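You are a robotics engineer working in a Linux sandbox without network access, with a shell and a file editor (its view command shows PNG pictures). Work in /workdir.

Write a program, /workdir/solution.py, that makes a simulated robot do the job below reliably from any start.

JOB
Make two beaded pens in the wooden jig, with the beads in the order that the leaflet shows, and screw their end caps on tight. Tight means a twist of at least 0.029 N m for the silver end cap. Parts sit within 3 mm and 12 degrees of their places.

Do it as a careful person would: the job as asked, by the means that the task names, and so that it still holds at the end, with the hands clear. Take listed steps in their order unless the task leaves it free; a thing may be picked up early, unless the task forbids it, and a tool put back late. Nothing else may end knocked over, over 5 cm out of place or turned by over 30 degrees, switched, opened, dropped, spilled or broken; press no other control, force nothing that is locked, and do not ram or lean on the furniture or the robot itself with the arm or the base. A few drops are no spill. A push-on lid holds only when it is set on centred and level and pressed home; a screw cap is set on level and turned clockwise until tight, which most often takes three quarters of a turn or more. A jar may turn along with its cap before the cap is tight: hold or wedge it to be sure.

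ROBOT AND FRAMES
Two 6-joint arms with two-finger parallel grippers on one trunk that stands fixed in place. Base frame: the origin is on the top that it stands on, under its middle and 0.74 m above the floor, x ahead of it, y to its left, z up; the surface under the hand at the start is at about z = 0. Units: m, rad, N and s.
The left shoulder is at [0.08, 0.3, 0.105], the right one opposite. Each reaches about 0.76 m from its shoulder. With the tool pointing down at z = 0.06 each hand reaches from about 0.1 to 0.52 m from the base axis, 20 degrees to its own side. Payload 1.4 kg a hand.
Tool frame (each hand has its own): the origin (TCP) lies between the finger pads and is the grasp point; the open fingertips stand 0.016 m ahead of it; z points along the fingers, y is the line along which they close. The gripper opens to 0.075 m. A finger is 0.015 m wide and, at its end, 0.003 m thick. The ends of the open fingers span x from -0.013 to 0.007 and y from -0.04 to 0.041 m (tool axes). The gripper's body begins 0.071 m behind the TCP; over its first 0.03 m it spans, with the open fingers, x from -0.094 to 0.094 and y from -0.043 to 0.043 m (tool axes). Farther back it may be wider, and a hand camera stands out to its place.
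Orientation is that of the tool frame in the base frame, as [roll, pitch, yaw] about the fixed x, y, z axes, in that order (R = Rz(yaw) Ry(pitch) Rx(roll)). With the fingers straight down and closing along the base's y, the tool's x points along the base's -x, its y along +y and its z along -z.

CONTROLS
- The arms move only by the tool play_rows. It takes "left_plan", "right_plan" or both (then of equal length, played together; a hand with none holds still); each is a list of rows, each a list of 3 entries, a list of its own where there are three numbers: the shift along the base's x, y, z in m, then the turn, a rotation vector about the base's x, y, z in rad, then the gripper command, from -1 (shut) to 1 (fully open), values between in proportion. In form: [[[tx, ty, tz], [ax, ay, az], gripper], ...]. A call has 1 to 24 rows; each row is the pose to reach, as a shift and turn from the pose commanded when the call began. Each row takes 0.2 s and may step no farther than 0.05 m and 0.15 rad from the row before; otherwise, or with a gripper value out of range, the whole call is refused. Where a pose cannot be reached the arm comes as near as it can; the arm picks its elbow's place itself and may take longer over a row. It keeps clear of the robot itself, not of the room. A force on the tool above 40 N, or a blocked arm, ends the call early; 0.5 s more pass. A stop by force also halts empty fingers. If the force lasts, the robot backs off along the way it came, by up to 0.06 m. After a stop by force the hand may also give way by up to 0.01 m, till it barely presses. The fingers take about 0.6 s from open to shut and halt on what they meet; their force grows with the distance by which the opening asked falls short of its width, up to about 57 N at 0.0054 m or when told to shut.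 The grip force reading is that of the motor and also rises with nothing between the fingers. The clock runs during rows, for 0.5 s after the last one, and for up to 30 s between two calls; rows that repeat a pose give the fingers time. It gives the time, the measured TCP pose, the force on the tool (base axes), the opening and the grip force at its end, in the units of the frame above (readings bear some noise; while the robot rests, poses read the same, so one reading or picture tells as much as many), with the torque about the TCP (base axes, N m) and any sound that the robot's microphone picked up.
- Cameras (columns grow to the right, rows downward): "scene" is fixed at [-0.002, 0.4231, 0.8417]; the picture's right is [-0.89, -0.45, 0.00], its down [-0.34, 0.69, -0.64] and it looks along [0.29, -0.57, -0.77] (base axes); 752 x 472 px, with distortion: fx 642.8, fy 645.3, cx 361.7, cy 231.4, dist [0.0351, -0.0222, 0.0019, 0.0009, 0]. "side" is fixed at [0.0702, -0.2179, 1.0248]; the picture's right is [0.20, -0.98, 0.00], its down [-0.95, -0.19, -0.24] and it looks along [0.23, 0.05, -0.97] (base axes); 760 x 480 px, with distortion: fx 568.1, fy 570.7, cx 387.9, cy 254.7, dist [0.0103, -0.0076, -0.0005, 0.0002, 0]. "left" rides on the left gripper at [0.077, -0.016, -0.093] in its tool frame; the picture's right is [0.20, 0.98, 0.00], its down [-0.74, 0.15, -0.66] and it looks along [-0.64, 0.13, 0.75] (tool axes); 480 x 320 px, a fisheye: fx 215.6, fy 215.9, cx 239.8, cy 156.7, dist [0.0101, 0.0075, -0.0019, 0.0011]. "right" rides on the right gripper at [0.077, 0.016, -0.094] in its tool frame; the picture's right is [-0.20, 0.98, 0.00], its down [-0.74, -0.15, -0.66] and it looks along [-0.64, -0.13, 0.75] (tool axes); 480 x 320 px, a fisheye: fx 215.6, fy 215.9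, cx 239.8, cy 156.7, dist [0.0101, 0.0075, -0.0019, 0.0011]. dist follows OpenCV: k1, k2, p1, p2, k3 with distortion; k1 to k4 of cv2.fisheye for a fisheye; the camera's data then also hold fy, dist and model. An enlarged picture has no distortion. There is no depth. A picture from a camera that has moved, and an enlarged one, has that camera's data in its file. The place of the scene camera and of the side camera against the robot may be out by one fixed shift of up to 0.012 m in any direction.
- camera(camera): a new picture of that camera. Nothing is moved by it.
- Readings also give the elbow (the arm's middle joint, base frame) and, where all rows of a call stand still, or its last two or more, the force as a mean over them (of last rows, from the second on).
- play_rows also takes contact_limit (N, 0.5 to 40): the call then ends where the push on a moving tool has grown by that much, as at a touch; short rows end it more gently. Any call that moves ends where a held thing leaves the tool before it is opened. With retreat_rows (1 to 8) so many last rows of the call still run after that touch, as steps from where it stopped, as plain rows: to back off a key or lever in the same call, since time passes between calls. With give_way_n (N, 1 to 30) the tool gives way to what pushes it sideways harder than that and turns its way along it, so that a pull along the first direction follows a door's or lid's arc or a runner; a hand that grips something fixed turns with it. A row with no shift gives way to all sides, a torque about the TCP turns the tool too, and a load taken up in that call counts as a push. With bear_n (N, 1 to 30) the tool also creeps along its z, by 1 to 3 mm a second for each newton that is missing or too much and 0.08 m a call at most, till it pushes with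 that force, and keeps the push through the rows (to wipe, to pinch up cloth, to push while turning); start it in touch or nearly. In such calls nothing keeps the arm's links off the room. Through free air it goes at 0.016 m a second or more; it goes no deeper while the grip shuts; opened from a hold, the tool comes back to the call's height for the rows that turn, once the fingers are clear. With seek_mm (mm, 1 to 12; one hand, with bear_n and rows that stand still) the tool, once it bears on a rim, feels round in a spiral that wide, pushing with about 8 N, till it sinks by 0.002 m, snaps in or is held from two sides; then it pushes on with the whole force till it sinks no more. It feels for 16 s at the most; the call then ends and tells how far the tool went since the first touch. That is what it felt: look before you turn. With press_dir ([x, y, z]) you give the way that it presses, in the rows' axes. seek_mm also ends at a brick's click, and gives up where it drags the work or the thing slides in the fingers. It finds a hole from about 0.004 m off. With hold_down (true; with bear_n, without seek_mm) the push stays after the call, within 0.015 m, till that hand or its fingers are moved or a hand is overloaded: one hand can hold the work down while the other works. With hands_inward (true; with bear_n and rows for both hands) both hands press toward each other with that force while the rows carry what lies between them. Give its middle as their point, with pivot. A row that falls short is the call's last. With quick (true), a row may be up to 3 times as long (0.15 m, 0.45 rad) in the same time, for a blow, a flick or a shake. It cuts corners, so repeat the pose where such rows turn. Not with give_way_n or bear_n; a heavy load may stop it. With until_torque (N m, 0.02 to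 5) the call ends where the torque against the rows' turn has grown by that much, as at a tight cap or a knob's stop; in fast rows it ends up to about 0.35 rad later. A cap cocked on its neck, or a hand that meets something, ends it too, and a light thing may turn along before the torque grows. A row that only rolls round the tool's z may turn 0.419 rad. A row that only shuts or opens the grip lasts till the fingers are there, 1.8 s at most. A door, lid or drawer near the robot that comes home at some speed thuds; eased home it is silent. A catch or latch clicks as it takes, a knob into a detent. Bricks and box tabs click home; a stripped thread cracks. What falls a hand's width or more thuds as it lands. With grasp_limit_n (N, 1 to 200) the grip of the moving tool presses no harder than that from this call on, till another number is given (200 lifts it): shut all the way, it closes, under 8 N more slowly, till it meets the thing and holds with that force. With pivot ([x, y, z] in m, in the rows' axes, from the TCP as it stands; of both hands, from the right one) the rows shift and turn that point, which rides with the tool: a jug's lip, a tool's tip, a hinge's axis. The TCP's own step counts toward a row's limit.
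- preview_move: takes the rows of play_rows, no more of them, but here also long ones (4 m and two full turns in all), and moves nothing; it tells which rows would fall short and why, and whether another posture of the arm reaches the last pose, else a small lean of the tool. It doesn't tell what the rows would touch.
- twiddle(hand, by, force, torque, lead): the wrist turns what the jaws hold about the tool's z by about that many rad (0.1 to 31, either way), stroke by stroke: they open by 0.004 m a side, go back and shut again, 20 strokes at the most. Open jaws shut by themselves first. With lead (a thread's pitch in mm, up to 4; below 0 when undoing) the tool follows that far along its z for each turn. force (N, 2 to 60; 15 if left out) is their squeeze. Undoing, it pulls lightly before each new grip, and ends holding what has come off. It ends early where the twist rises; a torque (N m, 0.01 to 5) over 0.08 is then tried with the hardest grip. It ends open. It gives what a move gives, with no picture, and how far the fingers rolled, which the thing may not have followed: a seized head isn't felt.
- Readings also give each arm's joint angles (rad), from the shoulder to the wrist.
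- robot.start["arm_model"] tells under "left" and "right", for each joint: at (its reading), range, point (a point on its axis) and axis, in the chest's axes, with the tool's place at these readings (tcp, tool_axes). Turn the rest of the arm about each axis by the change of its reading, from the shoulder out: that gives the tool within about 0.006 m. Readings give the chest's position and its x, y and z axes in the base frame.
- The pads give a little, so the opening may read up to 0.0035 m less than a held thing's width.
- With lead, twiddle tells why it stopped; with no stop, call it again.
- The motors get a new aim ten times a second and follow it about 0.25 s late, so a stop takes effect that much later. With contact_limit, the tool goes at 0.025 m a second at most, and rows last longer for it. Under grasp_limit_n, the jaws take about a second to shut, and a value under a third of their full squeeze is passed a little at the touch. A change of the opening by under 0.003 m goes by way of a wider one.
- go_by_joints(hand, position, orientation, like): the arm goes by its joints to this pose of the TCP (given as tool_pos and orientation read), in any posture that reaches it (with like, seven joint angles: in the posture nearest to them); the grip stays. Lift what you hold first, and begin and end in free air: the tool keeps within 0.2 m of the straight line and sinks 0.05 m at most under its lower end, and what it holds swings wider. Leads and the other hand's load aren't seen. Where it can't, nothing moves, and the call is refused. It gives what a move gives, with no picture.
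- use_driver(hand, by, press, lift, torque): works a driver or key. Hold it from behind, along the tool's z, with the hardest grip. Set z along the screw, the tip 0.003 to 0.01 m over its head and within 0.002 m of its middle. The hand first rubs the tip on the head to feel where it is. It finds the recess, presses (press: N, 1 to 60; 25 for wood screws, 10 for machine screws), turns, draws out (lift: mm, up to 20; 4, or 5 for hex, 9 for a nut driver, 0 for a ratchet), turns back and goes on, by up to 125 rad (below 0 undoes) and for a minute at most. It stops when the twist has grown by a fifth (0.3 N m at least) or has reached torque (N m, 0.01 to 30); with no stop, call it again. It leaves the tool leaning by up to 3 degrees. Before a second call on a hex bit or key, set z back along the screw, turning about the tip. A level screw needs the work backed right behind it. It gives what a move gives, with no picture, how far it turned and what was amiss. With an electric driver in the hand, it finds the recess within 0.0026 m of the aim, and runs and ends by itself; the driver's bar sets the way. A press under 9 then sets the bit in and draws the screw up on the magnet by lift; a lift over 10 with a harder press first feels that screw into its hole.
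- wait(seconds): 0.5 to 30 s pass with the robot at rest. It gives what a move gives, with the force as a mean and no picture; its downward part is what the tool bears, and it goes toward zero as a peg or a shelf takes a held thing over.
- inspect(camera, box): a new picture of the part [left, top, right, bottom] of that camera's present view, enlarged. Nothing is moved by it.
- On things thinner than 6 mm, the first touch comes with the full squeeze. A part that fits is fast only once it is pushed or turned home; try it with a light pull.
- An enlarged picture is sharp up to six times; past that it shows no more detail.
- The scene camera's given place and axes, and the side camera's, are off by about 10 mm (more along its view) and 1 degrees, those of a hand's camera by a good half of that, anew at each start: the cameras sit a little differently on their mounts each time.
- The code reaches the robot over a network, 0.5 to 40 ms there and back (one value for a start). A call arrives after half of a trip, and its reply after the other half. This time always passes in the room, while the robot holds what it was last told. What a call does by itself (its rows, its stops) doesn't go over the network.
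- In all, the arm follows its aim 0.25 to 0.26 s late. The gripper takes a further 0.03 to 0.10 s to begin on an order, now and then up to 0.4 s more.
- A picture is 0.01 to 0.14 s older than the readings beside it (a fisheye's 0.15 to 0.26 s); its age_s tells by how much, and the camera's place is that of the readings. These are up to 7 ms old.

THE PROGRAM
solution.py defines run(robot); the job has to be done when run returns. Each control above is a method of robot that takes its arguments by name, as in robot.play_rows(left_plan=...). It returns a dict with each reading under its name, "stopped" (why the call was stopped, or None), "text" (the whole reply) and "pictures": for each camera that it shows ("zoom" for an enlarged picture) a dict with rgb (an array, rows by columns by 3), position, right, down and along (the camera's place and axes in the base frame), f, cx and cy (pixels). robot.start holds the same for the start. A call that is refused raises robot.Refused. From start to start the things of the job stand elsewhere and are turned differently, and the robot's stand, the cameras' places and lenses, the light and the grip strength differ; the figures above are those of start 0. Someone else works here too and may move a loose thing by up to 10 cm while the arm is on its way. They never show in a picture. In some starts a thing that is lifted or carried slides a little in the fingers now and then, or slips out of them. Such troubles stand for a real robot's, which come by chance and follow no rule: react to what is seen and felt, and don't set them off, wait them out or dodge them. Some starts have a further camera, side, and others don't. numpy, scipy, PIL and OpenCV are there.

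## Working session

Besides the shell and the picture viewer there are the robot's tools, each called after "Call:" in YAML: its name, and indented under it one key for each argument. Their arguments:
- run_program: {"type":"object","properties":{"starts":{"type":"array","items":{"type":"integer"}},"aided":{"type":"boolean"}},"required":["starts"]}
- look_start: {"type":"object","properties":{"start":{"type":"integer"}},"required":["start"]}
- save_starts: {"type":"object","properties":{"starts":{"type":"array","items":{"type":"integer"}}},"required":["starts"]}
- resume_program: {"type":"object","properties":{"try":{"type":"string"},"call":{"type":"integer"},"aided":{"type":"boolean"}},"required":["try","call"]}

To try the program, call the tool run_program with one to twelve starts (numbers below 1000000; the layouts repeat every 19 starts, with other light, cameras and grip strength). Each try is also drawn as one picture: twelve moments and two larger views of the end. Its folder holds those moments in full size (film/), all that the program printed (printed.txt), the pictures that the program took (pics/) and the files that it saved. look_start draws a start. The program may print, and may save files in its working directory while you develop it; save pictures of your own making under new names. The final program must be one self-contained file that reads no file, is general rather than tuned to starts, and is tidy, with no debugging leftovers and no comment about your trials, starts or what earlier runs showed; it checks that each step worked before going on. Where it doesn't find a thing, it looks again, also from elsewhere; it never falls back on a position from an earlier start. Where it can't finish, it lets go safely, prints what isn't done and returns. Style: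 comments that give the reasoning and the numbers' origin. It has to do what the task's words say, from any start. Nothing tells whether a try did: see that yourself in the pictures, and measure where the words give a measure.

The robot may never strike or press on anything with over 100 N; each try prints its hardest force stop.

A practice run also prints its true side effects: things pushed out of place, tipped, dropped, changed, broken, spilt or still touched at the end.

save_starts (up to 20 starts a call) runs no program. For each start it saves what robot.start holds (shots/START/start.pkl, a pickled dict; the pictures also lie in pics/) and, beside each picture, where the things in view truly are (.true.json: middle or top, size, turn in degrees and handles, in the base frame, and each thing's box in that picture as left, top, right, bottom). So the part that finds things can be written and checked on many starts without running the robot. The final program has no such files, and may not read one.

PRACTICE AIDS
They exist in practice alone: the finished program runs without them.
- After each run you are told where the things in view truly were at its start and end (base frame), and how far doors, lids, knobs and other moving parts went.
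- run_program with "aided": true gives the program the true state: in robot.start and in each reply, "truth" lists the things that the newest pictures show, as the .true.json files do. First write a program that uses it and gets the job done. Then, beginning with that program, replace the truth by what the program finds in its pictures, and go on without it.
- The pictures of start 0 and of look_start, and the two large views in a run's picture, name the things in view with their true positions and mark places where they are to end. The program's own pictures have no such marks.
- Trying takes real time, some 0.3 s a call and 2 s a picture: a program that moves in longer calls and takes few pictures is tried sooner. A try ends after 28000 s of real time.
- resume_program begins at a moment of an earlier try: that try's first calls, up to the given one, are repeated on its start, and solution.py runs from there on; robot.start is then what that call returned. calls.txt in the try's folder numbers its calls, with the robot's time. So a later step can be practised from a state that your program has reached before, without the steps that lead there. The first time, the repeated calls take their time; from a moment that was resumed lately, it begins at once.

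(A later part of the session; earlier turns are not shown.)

```bash
cd /workdir && cat src/a_geom.py src/b_arm.py
```

```text
"""Make two beaded pens in the jig: blanks, purple, daisy, yellow and pink beads, end caps.

The arms read several degrees wrong and their joints stick, so the program first calibrates them against the
beads that lie on the table, and maps the table from the same pictures. Then it fits every part under the eyes
of both hand cameras: one hand carries the part, the other watches from the side. Each step checks its result;
after a failure the next step is chosen anew from what is known, if need be after another look over the table.

Lengths are in metres and angles in radians; MM turns millimetres into metres.
A "share" is how much of a thing's outline was found in a picture: about 0.8 for a thing in plain view, and
under 0.3 by chance. A "cost" ranks postures: about 1 for a mild drawback, and 30 or more for a collision.
"""
import copy
import itertools
from collections import Counter, namedtuple
from functools import cached_property

import cv2
import numpy as np
from scipy import ndimage
from scipy.sparse.csgraph import shortest_path
from scipy.spatial import cKDTree
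from scipy.spatial.transform import Rotation

MM = 0.001
EX, EY, UP = np.eye(3)


class Trouble(Exception):
    """A step did not work out; it is tried again, in another way if there is one."""


class Lost(Trouble):
    """Something is not where it was thought to be; the table has to be looked over again."""


# ---------------------------------------------------------------- geometry

def norm(v):
    return np.linalg.norm(v, axis=-1)


def unit(v):
    return np.asarray(v, float) / (norm(v)[..., None] + 1e-12)


def turn(vector):
    return Rotation.from_rotvec(vector).as_matrix()


def turn_of(matrix):
    return Rotation.from_matrix(matrix).as_rotvec()


def heading(yaw):
    return np.array([np.cos(yaw), np.sin(yaw), 0.0])


def bearing(v):
    return np.arctan2(v[..., 1], v[..., 0])


def wrap(angle):
    return (angle + np.pi) % (2 * np.pi) - np.pi


def level(v):
    return np.asarray(v) * [1.0, 1.0, 0.0]


def attitude(yaw, tilt, bank=0.0):
    """Tool axes with the fingers leaning by tilt from straight down toward the heading yaw, and sideways by bank."""
    return turn(UP * yaw) @ turn(-EY * tilt) @ np.diag([-1.0, 1.0, -1.0]) @ turn(EX * bank)


def frame_about(axis, toward=EX):
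    """Axes whose z is the given one and whose x lies as near to `toward` as it can."""
    z = unit(axis)
    y = np.cross(z, toward)
    y = unit(y if norm(y) > 0.1 else np.cross(z, np.roll(toward, 1)))
    return np.column_stack([np.cross(y, z), y, z])


class Chain:
    """Kinematics of one arm, for one posture or a stack of them."""

    JOINTS = [0, 1, 3, 4, 5, 6]     # of the seven angles that are read, the third is a dummy

    def __init__(self, start, side):
        model = start["arm_model"][side]
        chest, axes = np.array(start["chest position"]), np.array(start["chest axes"])
        self.rest = np.array(model["at"])[self.JOINTS]
        self.low, self.high = np.array(model["range"])[self.JOINTS].T
        self.low[2] = 0.42      # the arm is stretched out at 0.38, and cannot be steered about there
        self.points = np.array(model["point"])[self.JOINTS] @ axes + chest
        self.axes = unit(np.array(model["axis"])[self.JOINTS] @ axes)
        self.tcp = np.array(model["tcp"]) @ axes + chest
        self.tool = turn(turn_of((np.array(model["tool_axes"]) @ axes).T))
        self.skew = np.array([np.cross(np.eye(3), a) for a in self.axes])
        self.base = level(self.points[0])

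    def moved(self, shift, lean):
        """The same arm on a base that is shifted and leans."""
        other, R = copy.copy(self), turn(lean)
        other.points, other.tcp = ((p - self.base) @ R.T + self.base + shift for p in (self.points, self.tcp))
        other.axes, other.tool, other.skew = self.axes @ R.T, R @ self.tool, R @ self.skew @ R.T
        return other

    def forward(self, q):
        """TCP, tool axes, and each joint's place and axis."""
        angle = (np.asarray(q) - self.rest)[..., None, None]
        step = np.eye(3) + np.sin(angle) * self.skew + (1 - np.cos(angle)) * (self.skew @ self.skew)
        R, at = step[..., 0, :, :], np.broadcast_to(self.points[0], np.shape(q)[:-1] + (3,))
        places, axes = [at], [R @ self.axes[0]]
        for j in range(1, 6):
            at = at + R @ (self.points[j] - self.points[j - 1])
            R = R @ step[..., j, :, :]
            places.append(at)
            axes.append(R @ self.axes[j])
        return at + R @ (self.tcp - self.points[5]), R @ self.tool, np.stack(places, -2), np.stack(axes, -2)

    def pose(self, q):
        return self.forward(q)[:2]

    def jacobian(self, q, point=np.zeros(3)):
        """Pose of a point of the tool, and its shift and turn for each joint."""
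        p, R, places, axes = self.forward(q)
        p = p + R @ point
        return p, R, np.concatenate([np.cross(axes, p[..., None, :] - places), axes], -1).swapaxes(-1, -2)

    def solve(self, p, R, low, high, seed=None):
        """Postures between low and high that come nearest to a stack of poses, and which of them get there."""
        p, R = np.reshape(p, (-1, 3)), np.reshape(R, (-1, 3, 3))
        q = np.tile(self.rest if seed is None else seed, (len(p), 1))
        if seed is None:
            # The first joint aims at the wrist; the last makes up the rest of the heading.
            wrist = p + R @ (self.tool.T @ (self.points[5] - self.tcp + 0.055 * UP))
            swing = wrap(bearing(wrist - self.base) - bearing(self.points[5] - self.base))
            roll = wrap(bearing(R[:, :, 1]) - bearing(self.tool[:, 1]) - swing)
            q[:, 0] += swing * np.sign(self.axes[0, 2])
            q[:, 5] += roll * np.sign(self.axes[5, 2])
        weight, live = np.array([1, 1, 1, 0.1, 0.1, 0.1]), np.arange(len(p))
        q, reached = np.clip(q, low, high), np.zeros(len(p), bool)
        for _ in range(25):
            now, axes, J = self.jacobian(q[live])
            error = np.c_[p[live] - now, turn_of(R[live] @ axes.swapaxes(1, 2))] * weight
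            reached[live] = norm(error) < 1e-5
            Jt, free = (J * weight[:, None]).swapaxes(1, 2), True
            for _ in range(2):
                # Joints that the step would take past their ends are left out of it.
                Jt = Jt * free
                step = np.linalg.solve(Jt @ Jt.swapaxes(1, 2) + 1e-5 * np.eye(6), Jt @ error[..., None])[..., 0]
                free = np.where(step > 0, q[live] < high, q[live] > low)[..., None]
            q[live] = np.clip(q[live] + step * 0.4 / np.maximum(np.abs(step).max(1, keepdims=True), 0.4), low, high)
            live = live[np.abs(step).max(1) > 1e-5]
            if not len(live):
                break
        return q, reached

    def gravity(self, q):
        """Gravity's torque on each joint (kg m), for rough masses of upper arm, forearm and hand."""
        p, R, places, axes = self.forward(q)
        lumps = ((1.3, (places[..., 1, :] + places[..., 2, :]) / 2, 2),
                 (1.0, (places[..., 2, :] + places[..., 3, :]) / 2, 3),
                 (1.0, p + R @ [-0.04, 0.0, -0.14], 6))
        return sum(mass * (np.cross(at[..., None, :] - places, -UP) * axes).sum(-1) * (np.arange(6) < borne)
                   for mass, at, borne in lumps)


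# ---------------------------------------------------------------- pictures

class View:
    """One picture of a hand camera, placed by the arm's calibration."""

    def __init__(self, arm, picture):
        self.arm, self.q, self.width = arm, arm.q, arm.width
        self.rgb = np.ascontiguousarray(picture["rgb"])
        self.size = np.array(self.rgb.shape[1::-1])
        self.focal = np.array([picture["f"], picture.get("fy", picture["f"])])
        self.centre = np.array([picture["cx"], picture["cy"]])
        self.fisheye = picture["dist"] if picture.get("model") == "fisheye" else None
        self.place()

    def place(self):
        self.tcp, self.tool = self.arm.pose(self.q)
        self.eye, self.axes = self.arm.camera(self.q)

    @cached_property
    def edges(self):
        return Edges(self)

    @property
    def grid(self):
        return np.dstack(np.meshgrid(*map(np.arange, self.size)))

    @cached_property
    def logs(self):
        """log(red / green), log(blue / green) and log(green) of each pixel."""
        r, g, b = cv2.split(np.log(cv2.GaussianBlur(self.rgb.astype(np.float32), (0, 0), 0.7) + 4))
        return np.dstack([r - g, b - g, g])

    def tint(self):
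        return self.logs - self.arm.wood

    def bend(self, angle):
        k, t = self.fisheye, angle * angle
        return angle * (1 + t * (k[0] + t * (k[1] + t * (k[2] + t * k[3]))))

    def pixel(self, d):
        """Where a direction, given in the camera's axes, shows."""
        if self.fisheye is None:
            return d[..., :2] / np.maximum(d[..., 2:], 1e-6) * self.focal + self.centre
        off = norm(d[..., :2])[..., None] + 1e-12
        return d[..., :2] / off * self.bend(np.arctan2(off, d[..., 2:])) * self.focal + self.centre

    def project(self, points):
        return self.pixel((np.asarray(points) - self.eye) @ self.axes)

    def direction(self, pixels):
        """The direction of pixels in the camera's axes."""
        xy = (np.asarray(pixels, float) - self.centre) / self.focal
        if self.fisheye is None:
            return unit(np.concatenate([xy, np.ones_like(xy[..., :1])], -1))
        angle = bent = norm(xy)[..., None] + 1e-12
        for _ in range(6):
            angle = angle * bent / self.bend(angle)
        return np.concatenate([xy / bent * np.sin(angle), np.cos(angle)], -1)

    def ray(self, pixels):
        return self.direction(pixels) @ self.axes.T

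    def on_plane(self, pixels, height):
        ray = self.ray(pixels)
        return self.eye + ray * (height - self.eye[2]) / np.minimum(ray[..., 2:], -1e-3)

    def holds(self, pixels, border=1):
        return ((pixels >= border) & (pixels <= self.size - 1 - border)).all(-1)

    def sample(self, image, pixels):
        pixels = np.asarray(pixels, np.float32)
        flat = pixels if pixels.ndim == 3 else pixels[None]
        out = cv2.remap(image, flat, None, cv2.INTER_LINEAR, borderMode=cv2.BORDER_REPLICATE)
        return out if pixels.ndim == 3 else out[0]


# ---------------------------------------------------------------- the arms

OPEN = 0.075
ROW_SHIFT, ROW_TURN = 0.045, 0.14       # a little under the limits of one row
ROWS_PER_CALL = 20                      # keeps a call's whole turn under half a circle
PLAY = np.array([2.5, 0.4, 0.2, 0.4, 1.3, 0.4]) / 1000      # each link trails its motor by so much
FRICTION = np.array([4, 8, 5.5, 4.5, 4.5, 4.5]) / 1000      # and each motor its command
FEW_JOINTS = [list(c) for count in (1, 2, 3) for c in itertools.combinations(range(5), count)]


class Arm:
    """One arm. Postures named q are the motors' readings less their play; `true` corrects them."""

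    def __init__(self, rig, side):
        self.rig, self.side = rig, side
        start = rig.robot.start
        self.chain = Chain(start, side)
        self.q = self.chain.rest
        self.note(start)
        self.aim, self.jaws = self.q, 1.0
        p, R = self.chain.pose(self.q)
        picture = start["pictures"][side]
        axes = np.column_stack([picture["right"], picture["down"], picture["along"]])
        self.mount = R.T @ (np.array(picture["position"]) - p), turn(turn_of(R.T @ axes))
        self.correct(np.zeros(24))
        self.wide = View(self, picture)
        self.lag = np.array([-FRICTION, FRICTION])
        self.wood = None        # the table's colour to this camera
        self.clear = None       # the pixels of its wide picture that the open hand leaves free
        self.grip = None
        self.barred = []        # postures that it could not get to, or saw too little from

    def correct(self, errors):
        """Take on the joints' offsets and flex under gravity, and the shift and turn of camera and base."""
        self.errors, self.offset, self.flex = errors, errors[:6], errors[6:12]
        self.lens, self.lens_axes = self.mount[0] + errors[12:15], turn(errors[15:18]) @ self.mount[1]
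        self.model = self.chain.moved(errors[18:21], errors[21:])

    def note(self, reply):
        """Fuse the joint angles (rounded to 1 mrad) with the pose (0.1 mm and 0.8 mrad of noise)."""
        q = np.array(reply[self.side + "_joint angles"])[Chain.JOINTS]
        p, R, J = self.chain.jacobian(q)
        read = Rotation.from_euler("xyz", reply[self.side + "_orientation"]).as_matrix()
        weight = 1 / np.repeat([0.1 * MM, 0.0008], 3)
        miss = np.r_[reply[self.side + "_tool_pos"] - p, turn_of(read @ R.T)] * weight
        self.motors = q + np.linalg.lstsq(np.r_[J * weight[:, None], np.eye(6) / 0.00035],
                                          np.r_[miss, np.zeros(6)], rcond=None)[0]
        self.q = np.clip(self.q, self.motors - PLAY, self.motors + PLAY)
        self.width = reply[self.side + "_gripper_width"]

    def true(self, q):
        return q + self.offset + self.flex * self.chain.gravity(q)

    def reading(self, true):
        """What the motors read in a true posture."""
        q = true - self.offset
        return q - self.flex * self.chain.gravity(q - self.flex * self.chain.gravity(q))

    def pose(self, q=None):
        return self.model.pose(self.true(self.q if q is None else q))

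    def postures(self, p, R, near=None):
        """Postures for a stack of true poses, and which of them can be taken."""
        low, high = self.chain.low + 0.03, self.chain.high - 0.03
        error = self.true(self.chain.rest) - self.chain.rest
        true, reached = self.model.solve(p, R, low + error, high + error, None if near is None else self.true(near))
        return np.clip(self.reading(true), low - 0.02, high + 0.02), reached & (self.leeway(self.reading(true)) > 0.01)

    def dread(self, q):
        """A cost for postures near those that did not serve."""
        return sum(8.0 * (np.abs(q - barred).max(-1) < 0.25) for barred in self.barred)

    def leeway(self, q):
        return np.minimum(q - self.chain.low, self.chain.high - q).min(-1)

    def camera(self, q=None):
        p, R = self.pose(q)
        return p + R @ self.lens, R @ self.lens_axes

    def look(self):
        self.rig.settle()
        return View(self, self.rig.robot.camera(camera=self.side)["pictures"][self.side])

    def enlarge(self, centre, half):
        """An enlarged picture about a pixel of the wide one."""
        self.rig.settle()
        centre = np.clip(np.round(centre), half, self.wide.size - half)
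        box = [int(v) for v in np.r_[centre - half, centre + half]]
        return View(self, self.rig.robot.inspect(camera=self.side, box=box)["pictures"]["zoom"])

    def zoom(self, point, radius):
        """An enlarged picture of what lies within radius of the point; 80 px give the full detail."""
        eye, axes = self.camera()
        half = np.clip(self.wide.focal[0] * radius / norm(point - eye), 40, 150)
        return self.enlarge(self.wide.pixel((point - eye) @ axes), int(half))

    def rows_to(self, waypoints):
        """Postures from the present aim through the waypoints, a row apart."""
        rows, last = [], self.aim
        for q in waypoints:
            for count in itertools.count(1):
                steps = np.linspace(last, q, count + 1)
                p, R = self.chain.pose(steps)
                if norm(np.diff(p, axis=0)).max() < ROW_SHIFT and \
                        norm(turn_of(R[1:] @ R[:-1].swapaxes(1, 2))).max() < ROW_TURN:
                    break
            rows, last = rows + list(steps[1:]), q
        return rows

    def plan(self, rows):
        """Postures as rows for the robot."""
        p0, R0 = self.chain.pose(self.aim)
        poses = zip(*self.chain.pose(np.array(rows)))
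        return [[(p - p0).tolist(), turn_of(R @ R0.T).tolist(), self.jaws] for p, R in poses]

    def preview(self, waypoints):
        """What the robot, which keeps its own distance from itself, says to this way."""
        rows = self.rows_to(waypoints)
        rows = rows[::-1][::1 + len(rows) // 24][::-1]      # it takes 24 rows, which may be long ones
        try:
            return self.rig.robot.preview_move(**{self.side + "_plan": self.plan(rows)})["text"]
        except self.rig.robot.Refused:
            return ""

    def may_go(self, waypoints):
        reply = self.preview(waypoints)
        log("may", reply[:200]) if "fall short" in reply else None
        return "would meet" not in reply

    def may_stand(self, q):
        reply = self.preview([q])
        return not ("robot's body" in reply and "no clear posture" in reply)

    def astray(self):
        """Whether it is farther from its aim than friction and its weight explain."""
        (p, aimed), (R, wanted) = self.chain.pose(np.array([self.motors, self.aim]))
        return norm(p - aimed) > 25 * MM or norm(turn_of(R @ wanted.T)) > 0.12

    def follow(self, path, **options):
        """Move through postures, each command led by as much as its joint will trail it."""
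        path = np.asarray(path)
        step = np.diff(np.r_[[self.q], path], axis=0)
        lead = np.clip(step / 0.001, -1, 1) * (np.ptp(self.lag, axis=0) / 2 + PLAY) + self.lag.mean(0)
        return self.rig.play({self: path + lead}, **options)

    def line(self, goal, attitude=None, point=np.zeros(3), pace=12 * MM, **options):
        """Move a point of the tool straight to the goal, by about `pace` a row."""
        p, R = self.pose()
        start, swing = p + R @ point, np.zeros(3) if attitude is None else turn_of(attitude @ R.T)
        count = int(max(norm(goal - start) / pace, norm(swing) / 0.1)) + 1
        share = np.arange(1, count + 1)[:, None] / count
        axes = turn(share * swing) @ R
        return self.follow(self.postures(start + share * (goal - start) - axes @ point, axes, self.q)[0], **options)

    def shift(self, by, **options):
        return self.line(self.pose()[0] + by, **options)

    def step(self, change):
        """Turn some joints by a little; the others are commanded to the middle of their dead band."""
        before, moved = self.motors, change != 0
        way = (change > 0).astype(int), np.arange(6)
        aim = np.where(moved, self.q + change + np.sign(change) * PLAY + self.lag[way], before + self.lag.mean(0))
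        self.rig.play({self: [aim]})
        return aim - self.motors, self.motors - before

    def nudge(self, point, goal, across, upright, tries=7):
        """Bring a point of the tool to the goal within the given distances.

        A joint that is moved at all lands about 1.2 mrad off, so each step moves as few as will do.
        """
        unit_miss = np.array([across, across, upright, 0.03, 0.03, 0.03])
        for _ in range(tries):
            p, _, J = self.model.jacobian(self.true(self.q), point)
            miss, J = np.r_[goal - p, 0, 0, 0] / unit_miss, J / unit_miss[:, None]
            if norm(miss[:2]) < 1 and abs(miss[2]) < 1:
                return
            options = []
            for joints in FEW_JOINTS + [list(range(6))]:
                change = np.zeros(6)
                change[joints] = np.linalg.lstsq(J[:, joints], miss, rcond=None)[0]
                options.append((norm(miss - J @ change) ** 2 + (J[:3, joints] ** 2).sum() * 0.0012 ** 2, change))
            change = min(options, key=lambda option: option[0])[1]
            trailed, crept = self.step(change)
            for j in range(6):
                if change[j]:
                    way = int(change[j] > 0)
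                    self.lag[way, j] += 0.15 * (np.clip(trailed[j], -0.02, 0.02) - self.lag[way, j])
                elif abs(crept[j]) > 0.001:
                    self.lag[:, j] -= 0.15 * np.clip(crept[j], -0.01, 0.01)

    def dip_line(self, point):
        """How a point of the tool moves for each metre that the shoulder alone lowers it, and the joint's turn."""
        way = self.model.jacobian(self.true(self.q), point)[2][:3, 1]
        return -way / way[2], -1 / way[2]

    def dip(self, point, depth):
        """Lower the tool by the shoulder alone, which strays least."""
        self.step(np.eye(6)[1] * depth * self.dip_line(point)[1])

    def set_jaws(self, width):
        """Have the fingers go to this opening with the next move."""
        self.jaws = float(np.clip(2 * width / OPEN - 1, -1, 1))

    def open(self, width):
        self.set_jaws(width)
        self.rig.play({self: [self.aim]})

    def shut(self, force):
        self.jaws = -1.0
        self.rig.play({self: [self.aim]}, grasp_limit_n=force)

    def mind_load(self):
        """Fingers that have lost their load open again, since they may have shut on a rod."""
        if self.grip and self.width < 4 * MM:
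            grip, self.grip = self.grip, None
            log("slip", self.pose()[0])
            self.open(grip.width + 10 * MM)
            raise Lost("the load has slipped out of the fingers")

    def anchor(self):
        """Rows count from the commanded pose, which no reading tells; going by joints sets it."""
        p, R = self.chain.pose(self.motors)
        self.aim = self.motors
        try:
            self.rig.note(self.rig.robot.go_by_joints(
                hand=self.side, position=p.tolist(), orientation=Rotation.from_matrix(R).as_euler("xyz").tolist()))
        except self.rig.robot.Refused:
            pass


class Rig:
    """Both arms and the calls that move them."""

    def __init__(self, robot):
        self.robot = robot
        self.arms = [Arm(self, side) for side in ("left", "right")]
        self.still = True

    def other(self, arm):
        return self.arms[arm is self.arms[0]]

    def note(self, reply):
        for arm in self.arms:
            arm.note(reply)
        self.still = False
        return reply

    def settle(self):
        """A picture is up to 0.26 s old, and the arm is only just at rest when a move ends."""
        if not self.still:
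            self.note(self.robot.wait(seconds=0.5))
            self.still = True
            for arm in self.arms:
                arm.mind_load()

    def play(self, plans, **options):
        """Move each arm through its waypoints. Returns whether one was stopped or fell short."""
        plans = {arm: arm.rows_to(waypoints) for arm, waypoints in plans.items()}
        length = max(map(len, plans.values()))
        for first in range(0, length, ROWS_PER_CALL):
            call = {}
            for arm, rows in plans.items():
                rows = (rows + rows[-1:] * (length - len(rows)))[first:first + ROWS_PER_CALL]
                call[arm.side + "_plan"], arm.aim = arm.plan(rows), rows[-1]
            reply = self.note(self.robot.play_rows(**call, **options))
            stopped = reply["stopped"] or any(arm.astray() for arm in plans)
            log("ASTRAY", reply["stopped"], *[(arm.aim - arm.motors) for arm in plans]) if stopped else None
            for arm in plans if stopped else ():
                arm.anchor()
            for arm in self.arms:
                arm.mind_load()
            if stopped:
                return True
        return False
```

```bash
cd /workdir && sed -n 1,330p src/i_job.py
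```

```text
# ---------------------------------------------------------------- the job

AROUND = np.radians(np.arange(-180, 180, 10))
TILTS = np.array([-0.6, -0.45, -0.3, -0.1, 0.1, 0.25, 0.35, 0.45, 0.55, 0.66])  # beyond, the hand meets the table
DETOUR = 7          # the cost of setting a part down to take it anew
PINCH = 15          # N: ample for a part of a few grams
HELD_AT = 66 * MM   # a blank is held so far from its point: the fingers then clear the rack and the jig
PITCH = 0.5 * MM    # of the cap's thread
STROKE, STROKE_STEP = 23, np.radians(5)     # the most headings in one stroke at a cap, and the angle between them
PATIENCE = 30       # steps without progress before the job is given up
Pick = namedtuple("Pick", "cost arm posture attitude direct")


class Job:
    """The steps of the job. Each raises Trouble unless it has seen or felt that it worked."""

    def __init__(self, robot):
        self.rig = Rig(robot)
        self.scene = Scene(self.rig)
        self.space = self.scene.space

    # ---- choosing postures

    def rate(self, arm, stages, attitudes, width, spare=()):
        """The postures at some stages (places of the TCP) for each attitude, and the cost of them all.

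        The attitudes may differ from stage to stage.
        """
        attitudes = np.broadcast_to(attitudes, np.shape(stages) + (3,))
        postures, cost = np.zeros(attitudes.shape[:2] + (6,)), np.zeros(attitudes.shape[1])
        for q, places, R in zip(postures, stages, attitudes):
            live = np.flatnonzero(np.isfinite(cost))
            if len(live):
                q[live], reached = arm.postures(places[live], R[live])
                cost[live[~reached]], live = np.inf, live[reached]
            if len(live):
                gap, crowding = self.space.room(arm, q[live], width, spare, beside=TUCKED)
                cost[live] += crowding + 30 * (gap < -1.5 * MM) + np.maximum(1 - arm.leeway(q[live]) / 0.2, 0) ** 2
        return postures.swapaxes(0, 1), cost + arm.dread(postures[0])

    def stations(self, arm, point, target, heights, attitudes, width, spare=()):
        """Postures that bring a point of the tool down to these heights above the target, and their costs."""
        stages = target + np.outer(heights, UP)[:, None] - attitudes @ point
        q, cost = self.rate(arm, stages, attitudes, width, spare)
        # With the elbow nearly straight, a small step of the tool is a big one of the joints, and it strays.
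        return q, cost + contortion(q) + 15 * np.maximum(0.9 - q[:, :, 2].min(1), 0)

    def blank_stations(self, arm, point, axes, hole):
        """The stations for a blank that is held so: leaning above the hole and at its rim, then upright and home."""
        corners = turn(np.outer(self.scene.yaw + np.arange(6) * np.pi / 3, UP))
        attitudes = np.array([corners @ turn(EY * lean) @ axes.T for lean in (LEAN, LEAN, 0)])
        heights = 40 * MM, 0, SEAT + SHOULDER - JIG_SIZE[2]
        return self.stations(arm, point + axes[:, 2] * SHOULDER, hole, heights, attitudes, 0.02)

    def outlooks(self, arm, target, tilts, distances, spare):
        """Postures from which a camera looks at the target: their costs, lines of sight, and points on those."""
        options = np.array(list(itertools.product(AROUND, tilts, distances)))
        attitudes = np.array([attitude(yaw, tilt) for yaw, tilt, _ in options])
        eyes = target - attitudes @ arm.lens_axes[:, 2] * options[:, 2:]
        posts, cost = self.rate(arm, [eyes - attitudes @ arm.lens], attitudes, OPEN)
        posts = np.r_[posts[cost < 30, 0], [arm.q]]
        cost = np.r_[cost[cost < 30] + 0.4, arm.dread(arm.q)]
        eyes, axes = arm.camera(posts)
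        sight = unit(target - eyes)
        lines = target - sight[:, None] * np.arange(0.03, 0.19, 0.008)[:, None]
        cost += 8 * norm(target - eyes) + 30 * ((sight * axes[:, :, 2]).sum(1) < 0.97)
        cost += 3 * np.maximum(1 - self.space.gaps(lines, spare).min(1) / 0.012, 0)
        return posts, cost, sight, lines

    def look_round(self, target, tilts, spare, count, radius=0.028):
        """Enlarged pictures of the target from several sides, by whichever hand gets there best."""
        outlooks = {arm: self.outlooks(arm, target, tilts, (0.18, 0.24), spare) for arm in self.rig.arms}
        for _ in range(count):
            arm = min(outlooks, key=lambda arm: outlooks[arm][1].min())
            posts, cost, sight, _ = outlooks[arm]
            if cost.min() > 30:
                return
            post, side = posts[cost.argmin()], bearing(sight[cost.argmin()])
            for _, cost, sight, _ in outlooks.values():
                cost += 3 * np.cos(bearing(sight) - side) ** 4
            arm.set_jaws(OPEN)
            self.space.travel(arm, post)
            yield arm.zoom(target, radius)

    def take_posts(self, holder, target, stations, costs):
        """Bring the load to the best station, and the other hand to where its camera sees it from another side."""
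        watcher = self.rig.other(holder)
        posts, cost, sight, lines = self.outlooks(watcher, target, (0.2, 0.45, 0.7), (0.19, 0.23, 0.28),
                                                  self.scene.pens_at(target))
        cost += 3 * np.maximum(-sight[:, 2] - 0.5, 0)
        # Straight behind the target, the other pen would muddle the outlines.
        cost += 2 * (np.abs(wrap(bearing(sight) - bearing(np.mean(self.scene.holes, 0) - target))) < 0.25)
        options = []
        for index in np.argsort(costs)[:min(8, (costs < 30).sum())]:
            station = stations[index]
            gap, crowding = np.swapaxes([self.space.room(watcher, posts, OPEN, beside=q) for q in station], 0, 1)
            centres, radii = balls(holder, station[1], holder.width)
            hidden = gaps_between(lines, centres[0], radii).min(1)
            # From ahead and aside the fingers hide least, and the two views still cross well.
            apart = np.abs(wrap(bearing(sight) - bearing(target - holder.camera(station[1])[0])))
            total = costs[index] + cost + crowding.max(0) + 30 * (gap.min(0) < 4 * MM) + ((apart - 2.05) / 0.5) ** 2 \
                + 3 * np.maximum(1 - hidden / 0.004, 0)
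            options.append((total.min(), station, posts[total.argmin()]))
        total, station, post = cheapest(options, 30, Trouble("no posture serves both hands at the jig"))
        log("posts", holder.side, total, np.sort(costs)[0], station[:, 2] / 1000)
        self.space.travel(holder, *station)
        if np.any(post != watcher.q):
            watcher.set_jaws(OPEN)
            self.space.travel(watcher, post, others_yield=False)
        return [holder, watcher]

    def come_down(self, arm, centre, R, pad, width):
        """Bring a point between the open fingers to the middle of a thing of this width that lies on the table."""
        arm.line(centre + 0.012 * UP, R, pad)
        arm.nudge(pad, centre + 0.012 * UP, 1.2 * MM, 3 * MM, tries=3)
        # Aiming a little low lets the fingertips rest on the table, which sets their height better than the joints can.
        arm.line(centre - 2.5 * MM * UP, R, pad, pace=6 * MM)
        if abs(R[2, 1]) > 0.1:
            # When the hand leans sideways, the lower finger holds it up till that finger has come in.
            arm.open(width + 5 * MM)
            arm.line(centre - 2.5 * MM * UP, R, pad)
        log("down", arm.pose()[0] + arm.pose()[1] @ pad - centre)

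    def let_go(self, grip, width):
        grip.arm.open(width)
        grip.arm.grip = None

    # ---- blanks

    def fetch_blank(self):
        """Draw a blank out of the rack, or out of the jig where it does not sit right."""
        scene, options = self.scene, []
        if not scene.blanks:
            scene.rejected.clear()
            raise Lost("no blank is to be seen")
        if any(pen.lies for pen in scene.blanks):
            return self.lift_blank(scene.blanks[-1])
        # The tool leans far enough for the rod to pass the gripper's body.
        for arm, tilt in itertools.product(self.rig.arms, (0.82, 0.95)):
            R = attitude(0, tilt)
            onward = self.blank_stations(arm, 4 * MM * UP - R[2] * HELD_AT, R.T, scene.holes[scene.next_hole(arm)])[1]
            for pen in scene.blanks:
                # The pads have to meet two flats; if they are a little off, the blank turns to suit them.
                poses = np.array(list(itertools.product(np.arange(6) * np.pi / 3, (-0.17, 0, 0.17))))
                attitudes = np.array([attitude(bearing(pen.axes[:, 0]) + yaw, tilt) for yaw in poses.sum(1)])
                places = pen.along(HELD_AT) - attitudes[:, :, 2] * 4 * MM
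                stages = [places - attitudes[:, :, 2] * 0.055, places, places + 0.055 * UP]
                q, cost = self.rate(arm, stages, attitudes, 0.036, [pen])
                cost += 3 * np.abs(poses[:, 1]) + tilt + onward.min()
                options.append((cost.min(), arm, pen, q[cost.argmin()], attitudes[cost.argmin()]))
        cost, arm, pen, q, R = cheapest(options, 40, Lost("no blank is within reach"))
        arm.set_jaws(0.036)
        self.space.travel(arm, *q)
        foot = RACK_SIZE[2] - SEAT
        middle = (foot + BARREL_TOP) / 2
        view = arm.zoom(pen.along(middle), 0.045)
        found, share = range_by_size(view, lambda at: pen.barrel(view, at, middle, foot, (True, True)),
                                     pen.along(middle), 0.015, 0.1, swing=0.06, dark=True)
        log("blank", arm.side, cost, share, found - pen.along(middle))
        if share < 0.5:
            raise Lost("the blank is not where it was seen")
        pen.point = found - UP * middle
        place = pen.along(HELD_AT) - R[:, 2] * 4 * MM
        arm.line(place, R)
        arm.nudge(np.zeros(3), place, 1.0 * MM, 2 * MM, tries=3)
        self.take_blank(arm, pen, -0.055 * R[:, 2])

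    def take_blank(self, arm, pen, way_back, fit=True):
        """Shut the fingers on a blank, which is 11 mm across its flats and 12.5 across its corners, and lift it."""
        arm.shut(40)
        log("width", arm.width)
        if not 8.5 * MM < arm.width < 13 * MM:
            arm.open(0.036)
            arm.shift(way_back)
            raise Lost("the fingers missed the blank")
        p, R = arm.pose()
        point, axis = (R @ (v @ R * [1, 0, 1]) for v in (pen.point - p, pen.axes[:, 2]))
        corner = turn(axis * np.pi / 6 * (pen.lies and arm.width > BY_CORNERS)) @ np.cross(R[:, 1], axis)
        arm.grip = Grip(arm, None, p + point, frame_about(axis, corner), 4 * fit)
        self.scene.blanks.remove(pen)
        self.scene.update()
        arm.shift(0.06 * UP, pace=8 * MM)

    def examine_blank(self, pen):
        """Tell from three sides how a fallen blank lies, and at which end of its barrel the rod is."""
        self.scene.rejected.append(copy.copy(pen))      # till it is borne out
        views = list(self.look_round(pen.centre, (-0.5, -0.3), [pen], 3, 0.1))
        barrel = Track(lambda view, at: pen.barrel(view, at, BARREL_MIDDLE, SHOULDER, (True, True)),
                       rise=1.0, grow=0.15, swing=0.25, dark=True)
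        for reach in (0.025, 6 * MM):
            barrel.find(views, pen.centre, reach)
            log("lying", *[fit.share for fit in barrel.fits])
            views = [view for view, fit in zip(views, barrel.fits) if fit.share > 0.45]
            if len(views) < 2:
                raise Lost("the blank is not where it was seen")
            middle = barrel.find(views, pen.centre, reach)
            pen.lay(middle, barrel.axis(views, middle, pen.axes[:, 2]))
        rod = Track(lambda view, tip: rod_outline(view, tip, unit(tip - pen.centre), 0.06), rise=1.0, swing=0.05)
        shares = []
        for axis in (pen.axes[:, 2], -pen.axes[:, 2]):
            rod.strays = dict(barrel.strays)
            rod.find(views, pen.centre + axis * (PEN_LENGTH - BARREL_MIDDLE), 3 * MM)
            shares.append((np.mean([fit.share for fit in rod.fits]), axis))
        log("lies", pen.centre, pen.axes[:, 2], shares[0][0], shares[1][0])
        share, axis = max(shares, key=lambda share: share[0])
        if share < 0.4:
            raise Lost("what looked like a blank has no rod")
        self.scene.rejected.pop()
        pen.lay(pen.centre, axis)
        # The cameras misjudge its height by up to 8 mm, but one end or the other rests on something.
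        ends = pen.along(SHOULDER), pen.along(BARREL_TOP)
        pen.point[2] += max([self.scene.floor(end) + FLAT - end[2] for end in ends] + [-5 * MM])

    def lift_blank(self, pen):
        """Pick up a fallen blank, if possible as from the rack: with the tool leaning toward its point."""
        self.examine_blank(pen)
        scene, axis, place, picks = self.scene, pen.axes[:, 2], pen.along(HELD_AT), []
        poses = itertools.product((0, np.pi), np.arange(-0.66, 0.7, 0.06))
        attitudes = np.array([attitude(bearing(axis) + yaw, tilt) for yaw, tilt in poses])
        places = place - np.einsum("nij,nj->ni", attitudes, pad_point(attitudes, FLAT))
        for arm in self.rig.arms:
            postures, costs = self.rate(arm, [places + 0.055 * UP, places + 4 * MM * UP], attitudes, 0.028, [pen])
            for cost, q, R in zip(costs, postures, attitudes):
                axes, onward = frame_about(axis @ R, EY), np.inf
                lean = np.arctan2(-axes[0, 2], -axes[2, 2])
                if 0.8 < lean < 1.15 and cost < 60:
                    point, hole = pad_point(R, FLAT) - axes[:, 2] * HELD_AT, scene.holes[scene.next_hole(arm)]
                    onward = self.blank_stations(arm, point, axes, hole)[1].min() + 15 * max(lean - 0.95, 0)
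                picks.append(Pick(cost + min(onward, 2 * DETOUR), arm, q, R, onward < 2 * DETOUR))
        cost, arm, q, R, direct = cheapest(allowed(picks), 60, Lost("the fallen blank is out of reach"))
        log("lift", arm.side, cost, np.arcsin(-R[2, 0]), direct)
        arm.set_jaws(0.028)
        self.space.travel(arm, *q)
        self.come_down(arm, place, R, pad_point(R, FLAT), 2 * BARREL)
        self.take_blank(arm, pen, 0.05 * UP, direct)

    def seat_blank(self, grip):
        """Put a blank into a free hole of the jig."""
        scene, arm = self.scene, grip.arm
        index = scene.next_hole(arm)
        hole = scene.holes[index]
        grip.tries -= 1
        arms = self.take_posts(arm, hole, *self.blank_stations(arm, grip.point, grip.axes, hole))
        station, seating = arm.q, Seating(arms, grip, hole, scene.yaw)
        try:
            seating.work_in()
        except Lost:
            pass        # it may have dropped into the hole
        except Trouble:
            arm.barred.append(station)
            arm.shift((seating.hole[2] + 0.04 - seating.shoulder()[2]) * UP, pace=4 * MM)
            raise
        pen = Pen(seating.hole - (JIG_SIZE[2] - SEAT) * UP, bearing(seating.axes[:, 0]))
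        self.leave_blank(grip, pen, arms)
        scene.pens[index] = pen
        scene.update()

    def leave_blank(self, grip, pen, arms):
        """Let go of a blank in the jig and see how high it stands; if it is proud, push it down."""
        arm, R = grip.arm, grip.arm.pose()[1]
        place = pen.point - R @ grip.point
        top = Track(lambda view, at: pen.barrel(view, at, BARREL_TOP, 0.045, (False, True)),
                    grow=0.04, swing=0.06, dark=True)
        for _ in range(3):
            self.let_go(grip, 0.036)
            arm.shift(-0.06 * R[:, 2])
            found = top.find([a.zoom(pen.along(0.065), 0.036) for a in arms], pen.along(BARREL_TOP), 0.018)
            proud = found[2] - pen.along(BARREL_TOP)[2]
            log("seated", top.share, found - pen.along(BARREL_TOP))
            if max(fit.share for fit in top.fits) < 0.5:
                raise Lost("the blank did not stay in the jig")
            if top.share < 0.5 or proud < 3 * MM:
                break
            arm.line(place + proud * UP, R)
            arm.shut(40)
            arm.line(place - 2 * MM * UP, R, pace=3 * MM)
        if top.share > 0.5:
            pen.axes = frame_about(found - pen.point, pen.axes[:, 0])

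    # ---- beads and caps

    def plan_pick(self, part, pen):
        """The best hand and attitude for a part, and whether it can go to the pen as it is held then."""
        yaws = AROUND
        if abs(part.axis[2]) < 0.99:
            # The pads have to meet the round side of a part that lies.
            yaws = bearing(part.axis) + np.add.outer([0, np.pi], [-0.15, 0, 0.15]).ravel()
        picks = allowed(self.picks(part, pen, TILTS, yaws, [0.0]))
        if not picks or picks[0].cost > 20:
            # Leaning sideways too, a hand gets some centimetres farther out and nearer in.
            picks += allowed(self.picks(part, None, (-0.6, -0.3, 0.1, 0.6, 0.66, 0.72), yaws, np.arange(-4, 5) * 0.17))
        return min(picks, key=lambda pick: pick.cost, default=None)

    def picks(self, part, pen, tilts, yaws, banks):
        """All ways for either hand to take a part in these attitudes, with the cost of getting it onto the pen."""
        kind, options = part.kind, []
        poses = np.array([(yaw, tilt, bank) for tilt in tilts for yaw in yaws for bank in banks])
        attitudes = np.array([attitude(*pose) for pose in poses])
        offsets = np.einsum("nij,nj->ni", attitudes, pad_point(attitudes, part.rest(), kind.radius))
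        places = part.centre - offsets
        for arm in self.rig.arms:
            q, cost = self.rate(arm, [places + 0.055 * UP, places + 3 * MM * UP], attitudes, opening(kind), [part])
            cost += contortion(q) + 6 * np.abs(attitudes[:, 2, 1])
            cost += 4 * np.maximum(arm.chain.low[2] + 0.3 - q[:, 0, 2], 0)
            cost += sum(6 * (norm(turn_of(attitudes @ R.T)) < 0.3) for R in part.failed)
            onward = np.full(len(poses), DETOUR, float)
            if part.axis is not UP:
                lean = np.abs(upright_tilt(kind, part.axis @ attitudes))
                cost += 8 * np.maximum(lean - TILTS[-1], 0) + 20 * (part.axis @ attitudes)[:, 1] ** 2
            elif pen:
                # A tilt serves at the pen if three headings do; under 0.15 the gripper's body would hide the rod.
                above = self.rate(arm, [pen.along(PEN_LENGTH + 0.02) - offsets], attitudes, 2 * kind.radius)[1]
                above = np.repeat(np.sort(above.reshape(len(tilts), -1))[:, 2], len(yaws))
                above += 2 * np.abs(poses[:, 1] - 0.5)
                onward = np.where(poses[:, 1] > 0.15, np.minimum(above, DETOUR), DETOUR)
            options += map(Pick, cost + onward, [arm] * len(q), q, attitudes, onward < DETOUR)
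        return options

    def examine(self, part):
        """Tell how a part lies, from steep views of three sides."""
        kind, sightings = part.kind, []
        for view in self.look_round(part.centre, (-0.35, -0.1, 0.15), [part], 3):
            seen, share = spot_part(view, kind, part.centre, UP, 14 * MM)
            if share > 0.2 and has_colour(view, kind, seen):
                sightings.append((view, seen))
            elif not sightings:
                break
        part.axis, part.examined = likely_axis(sightings, kind), True
```

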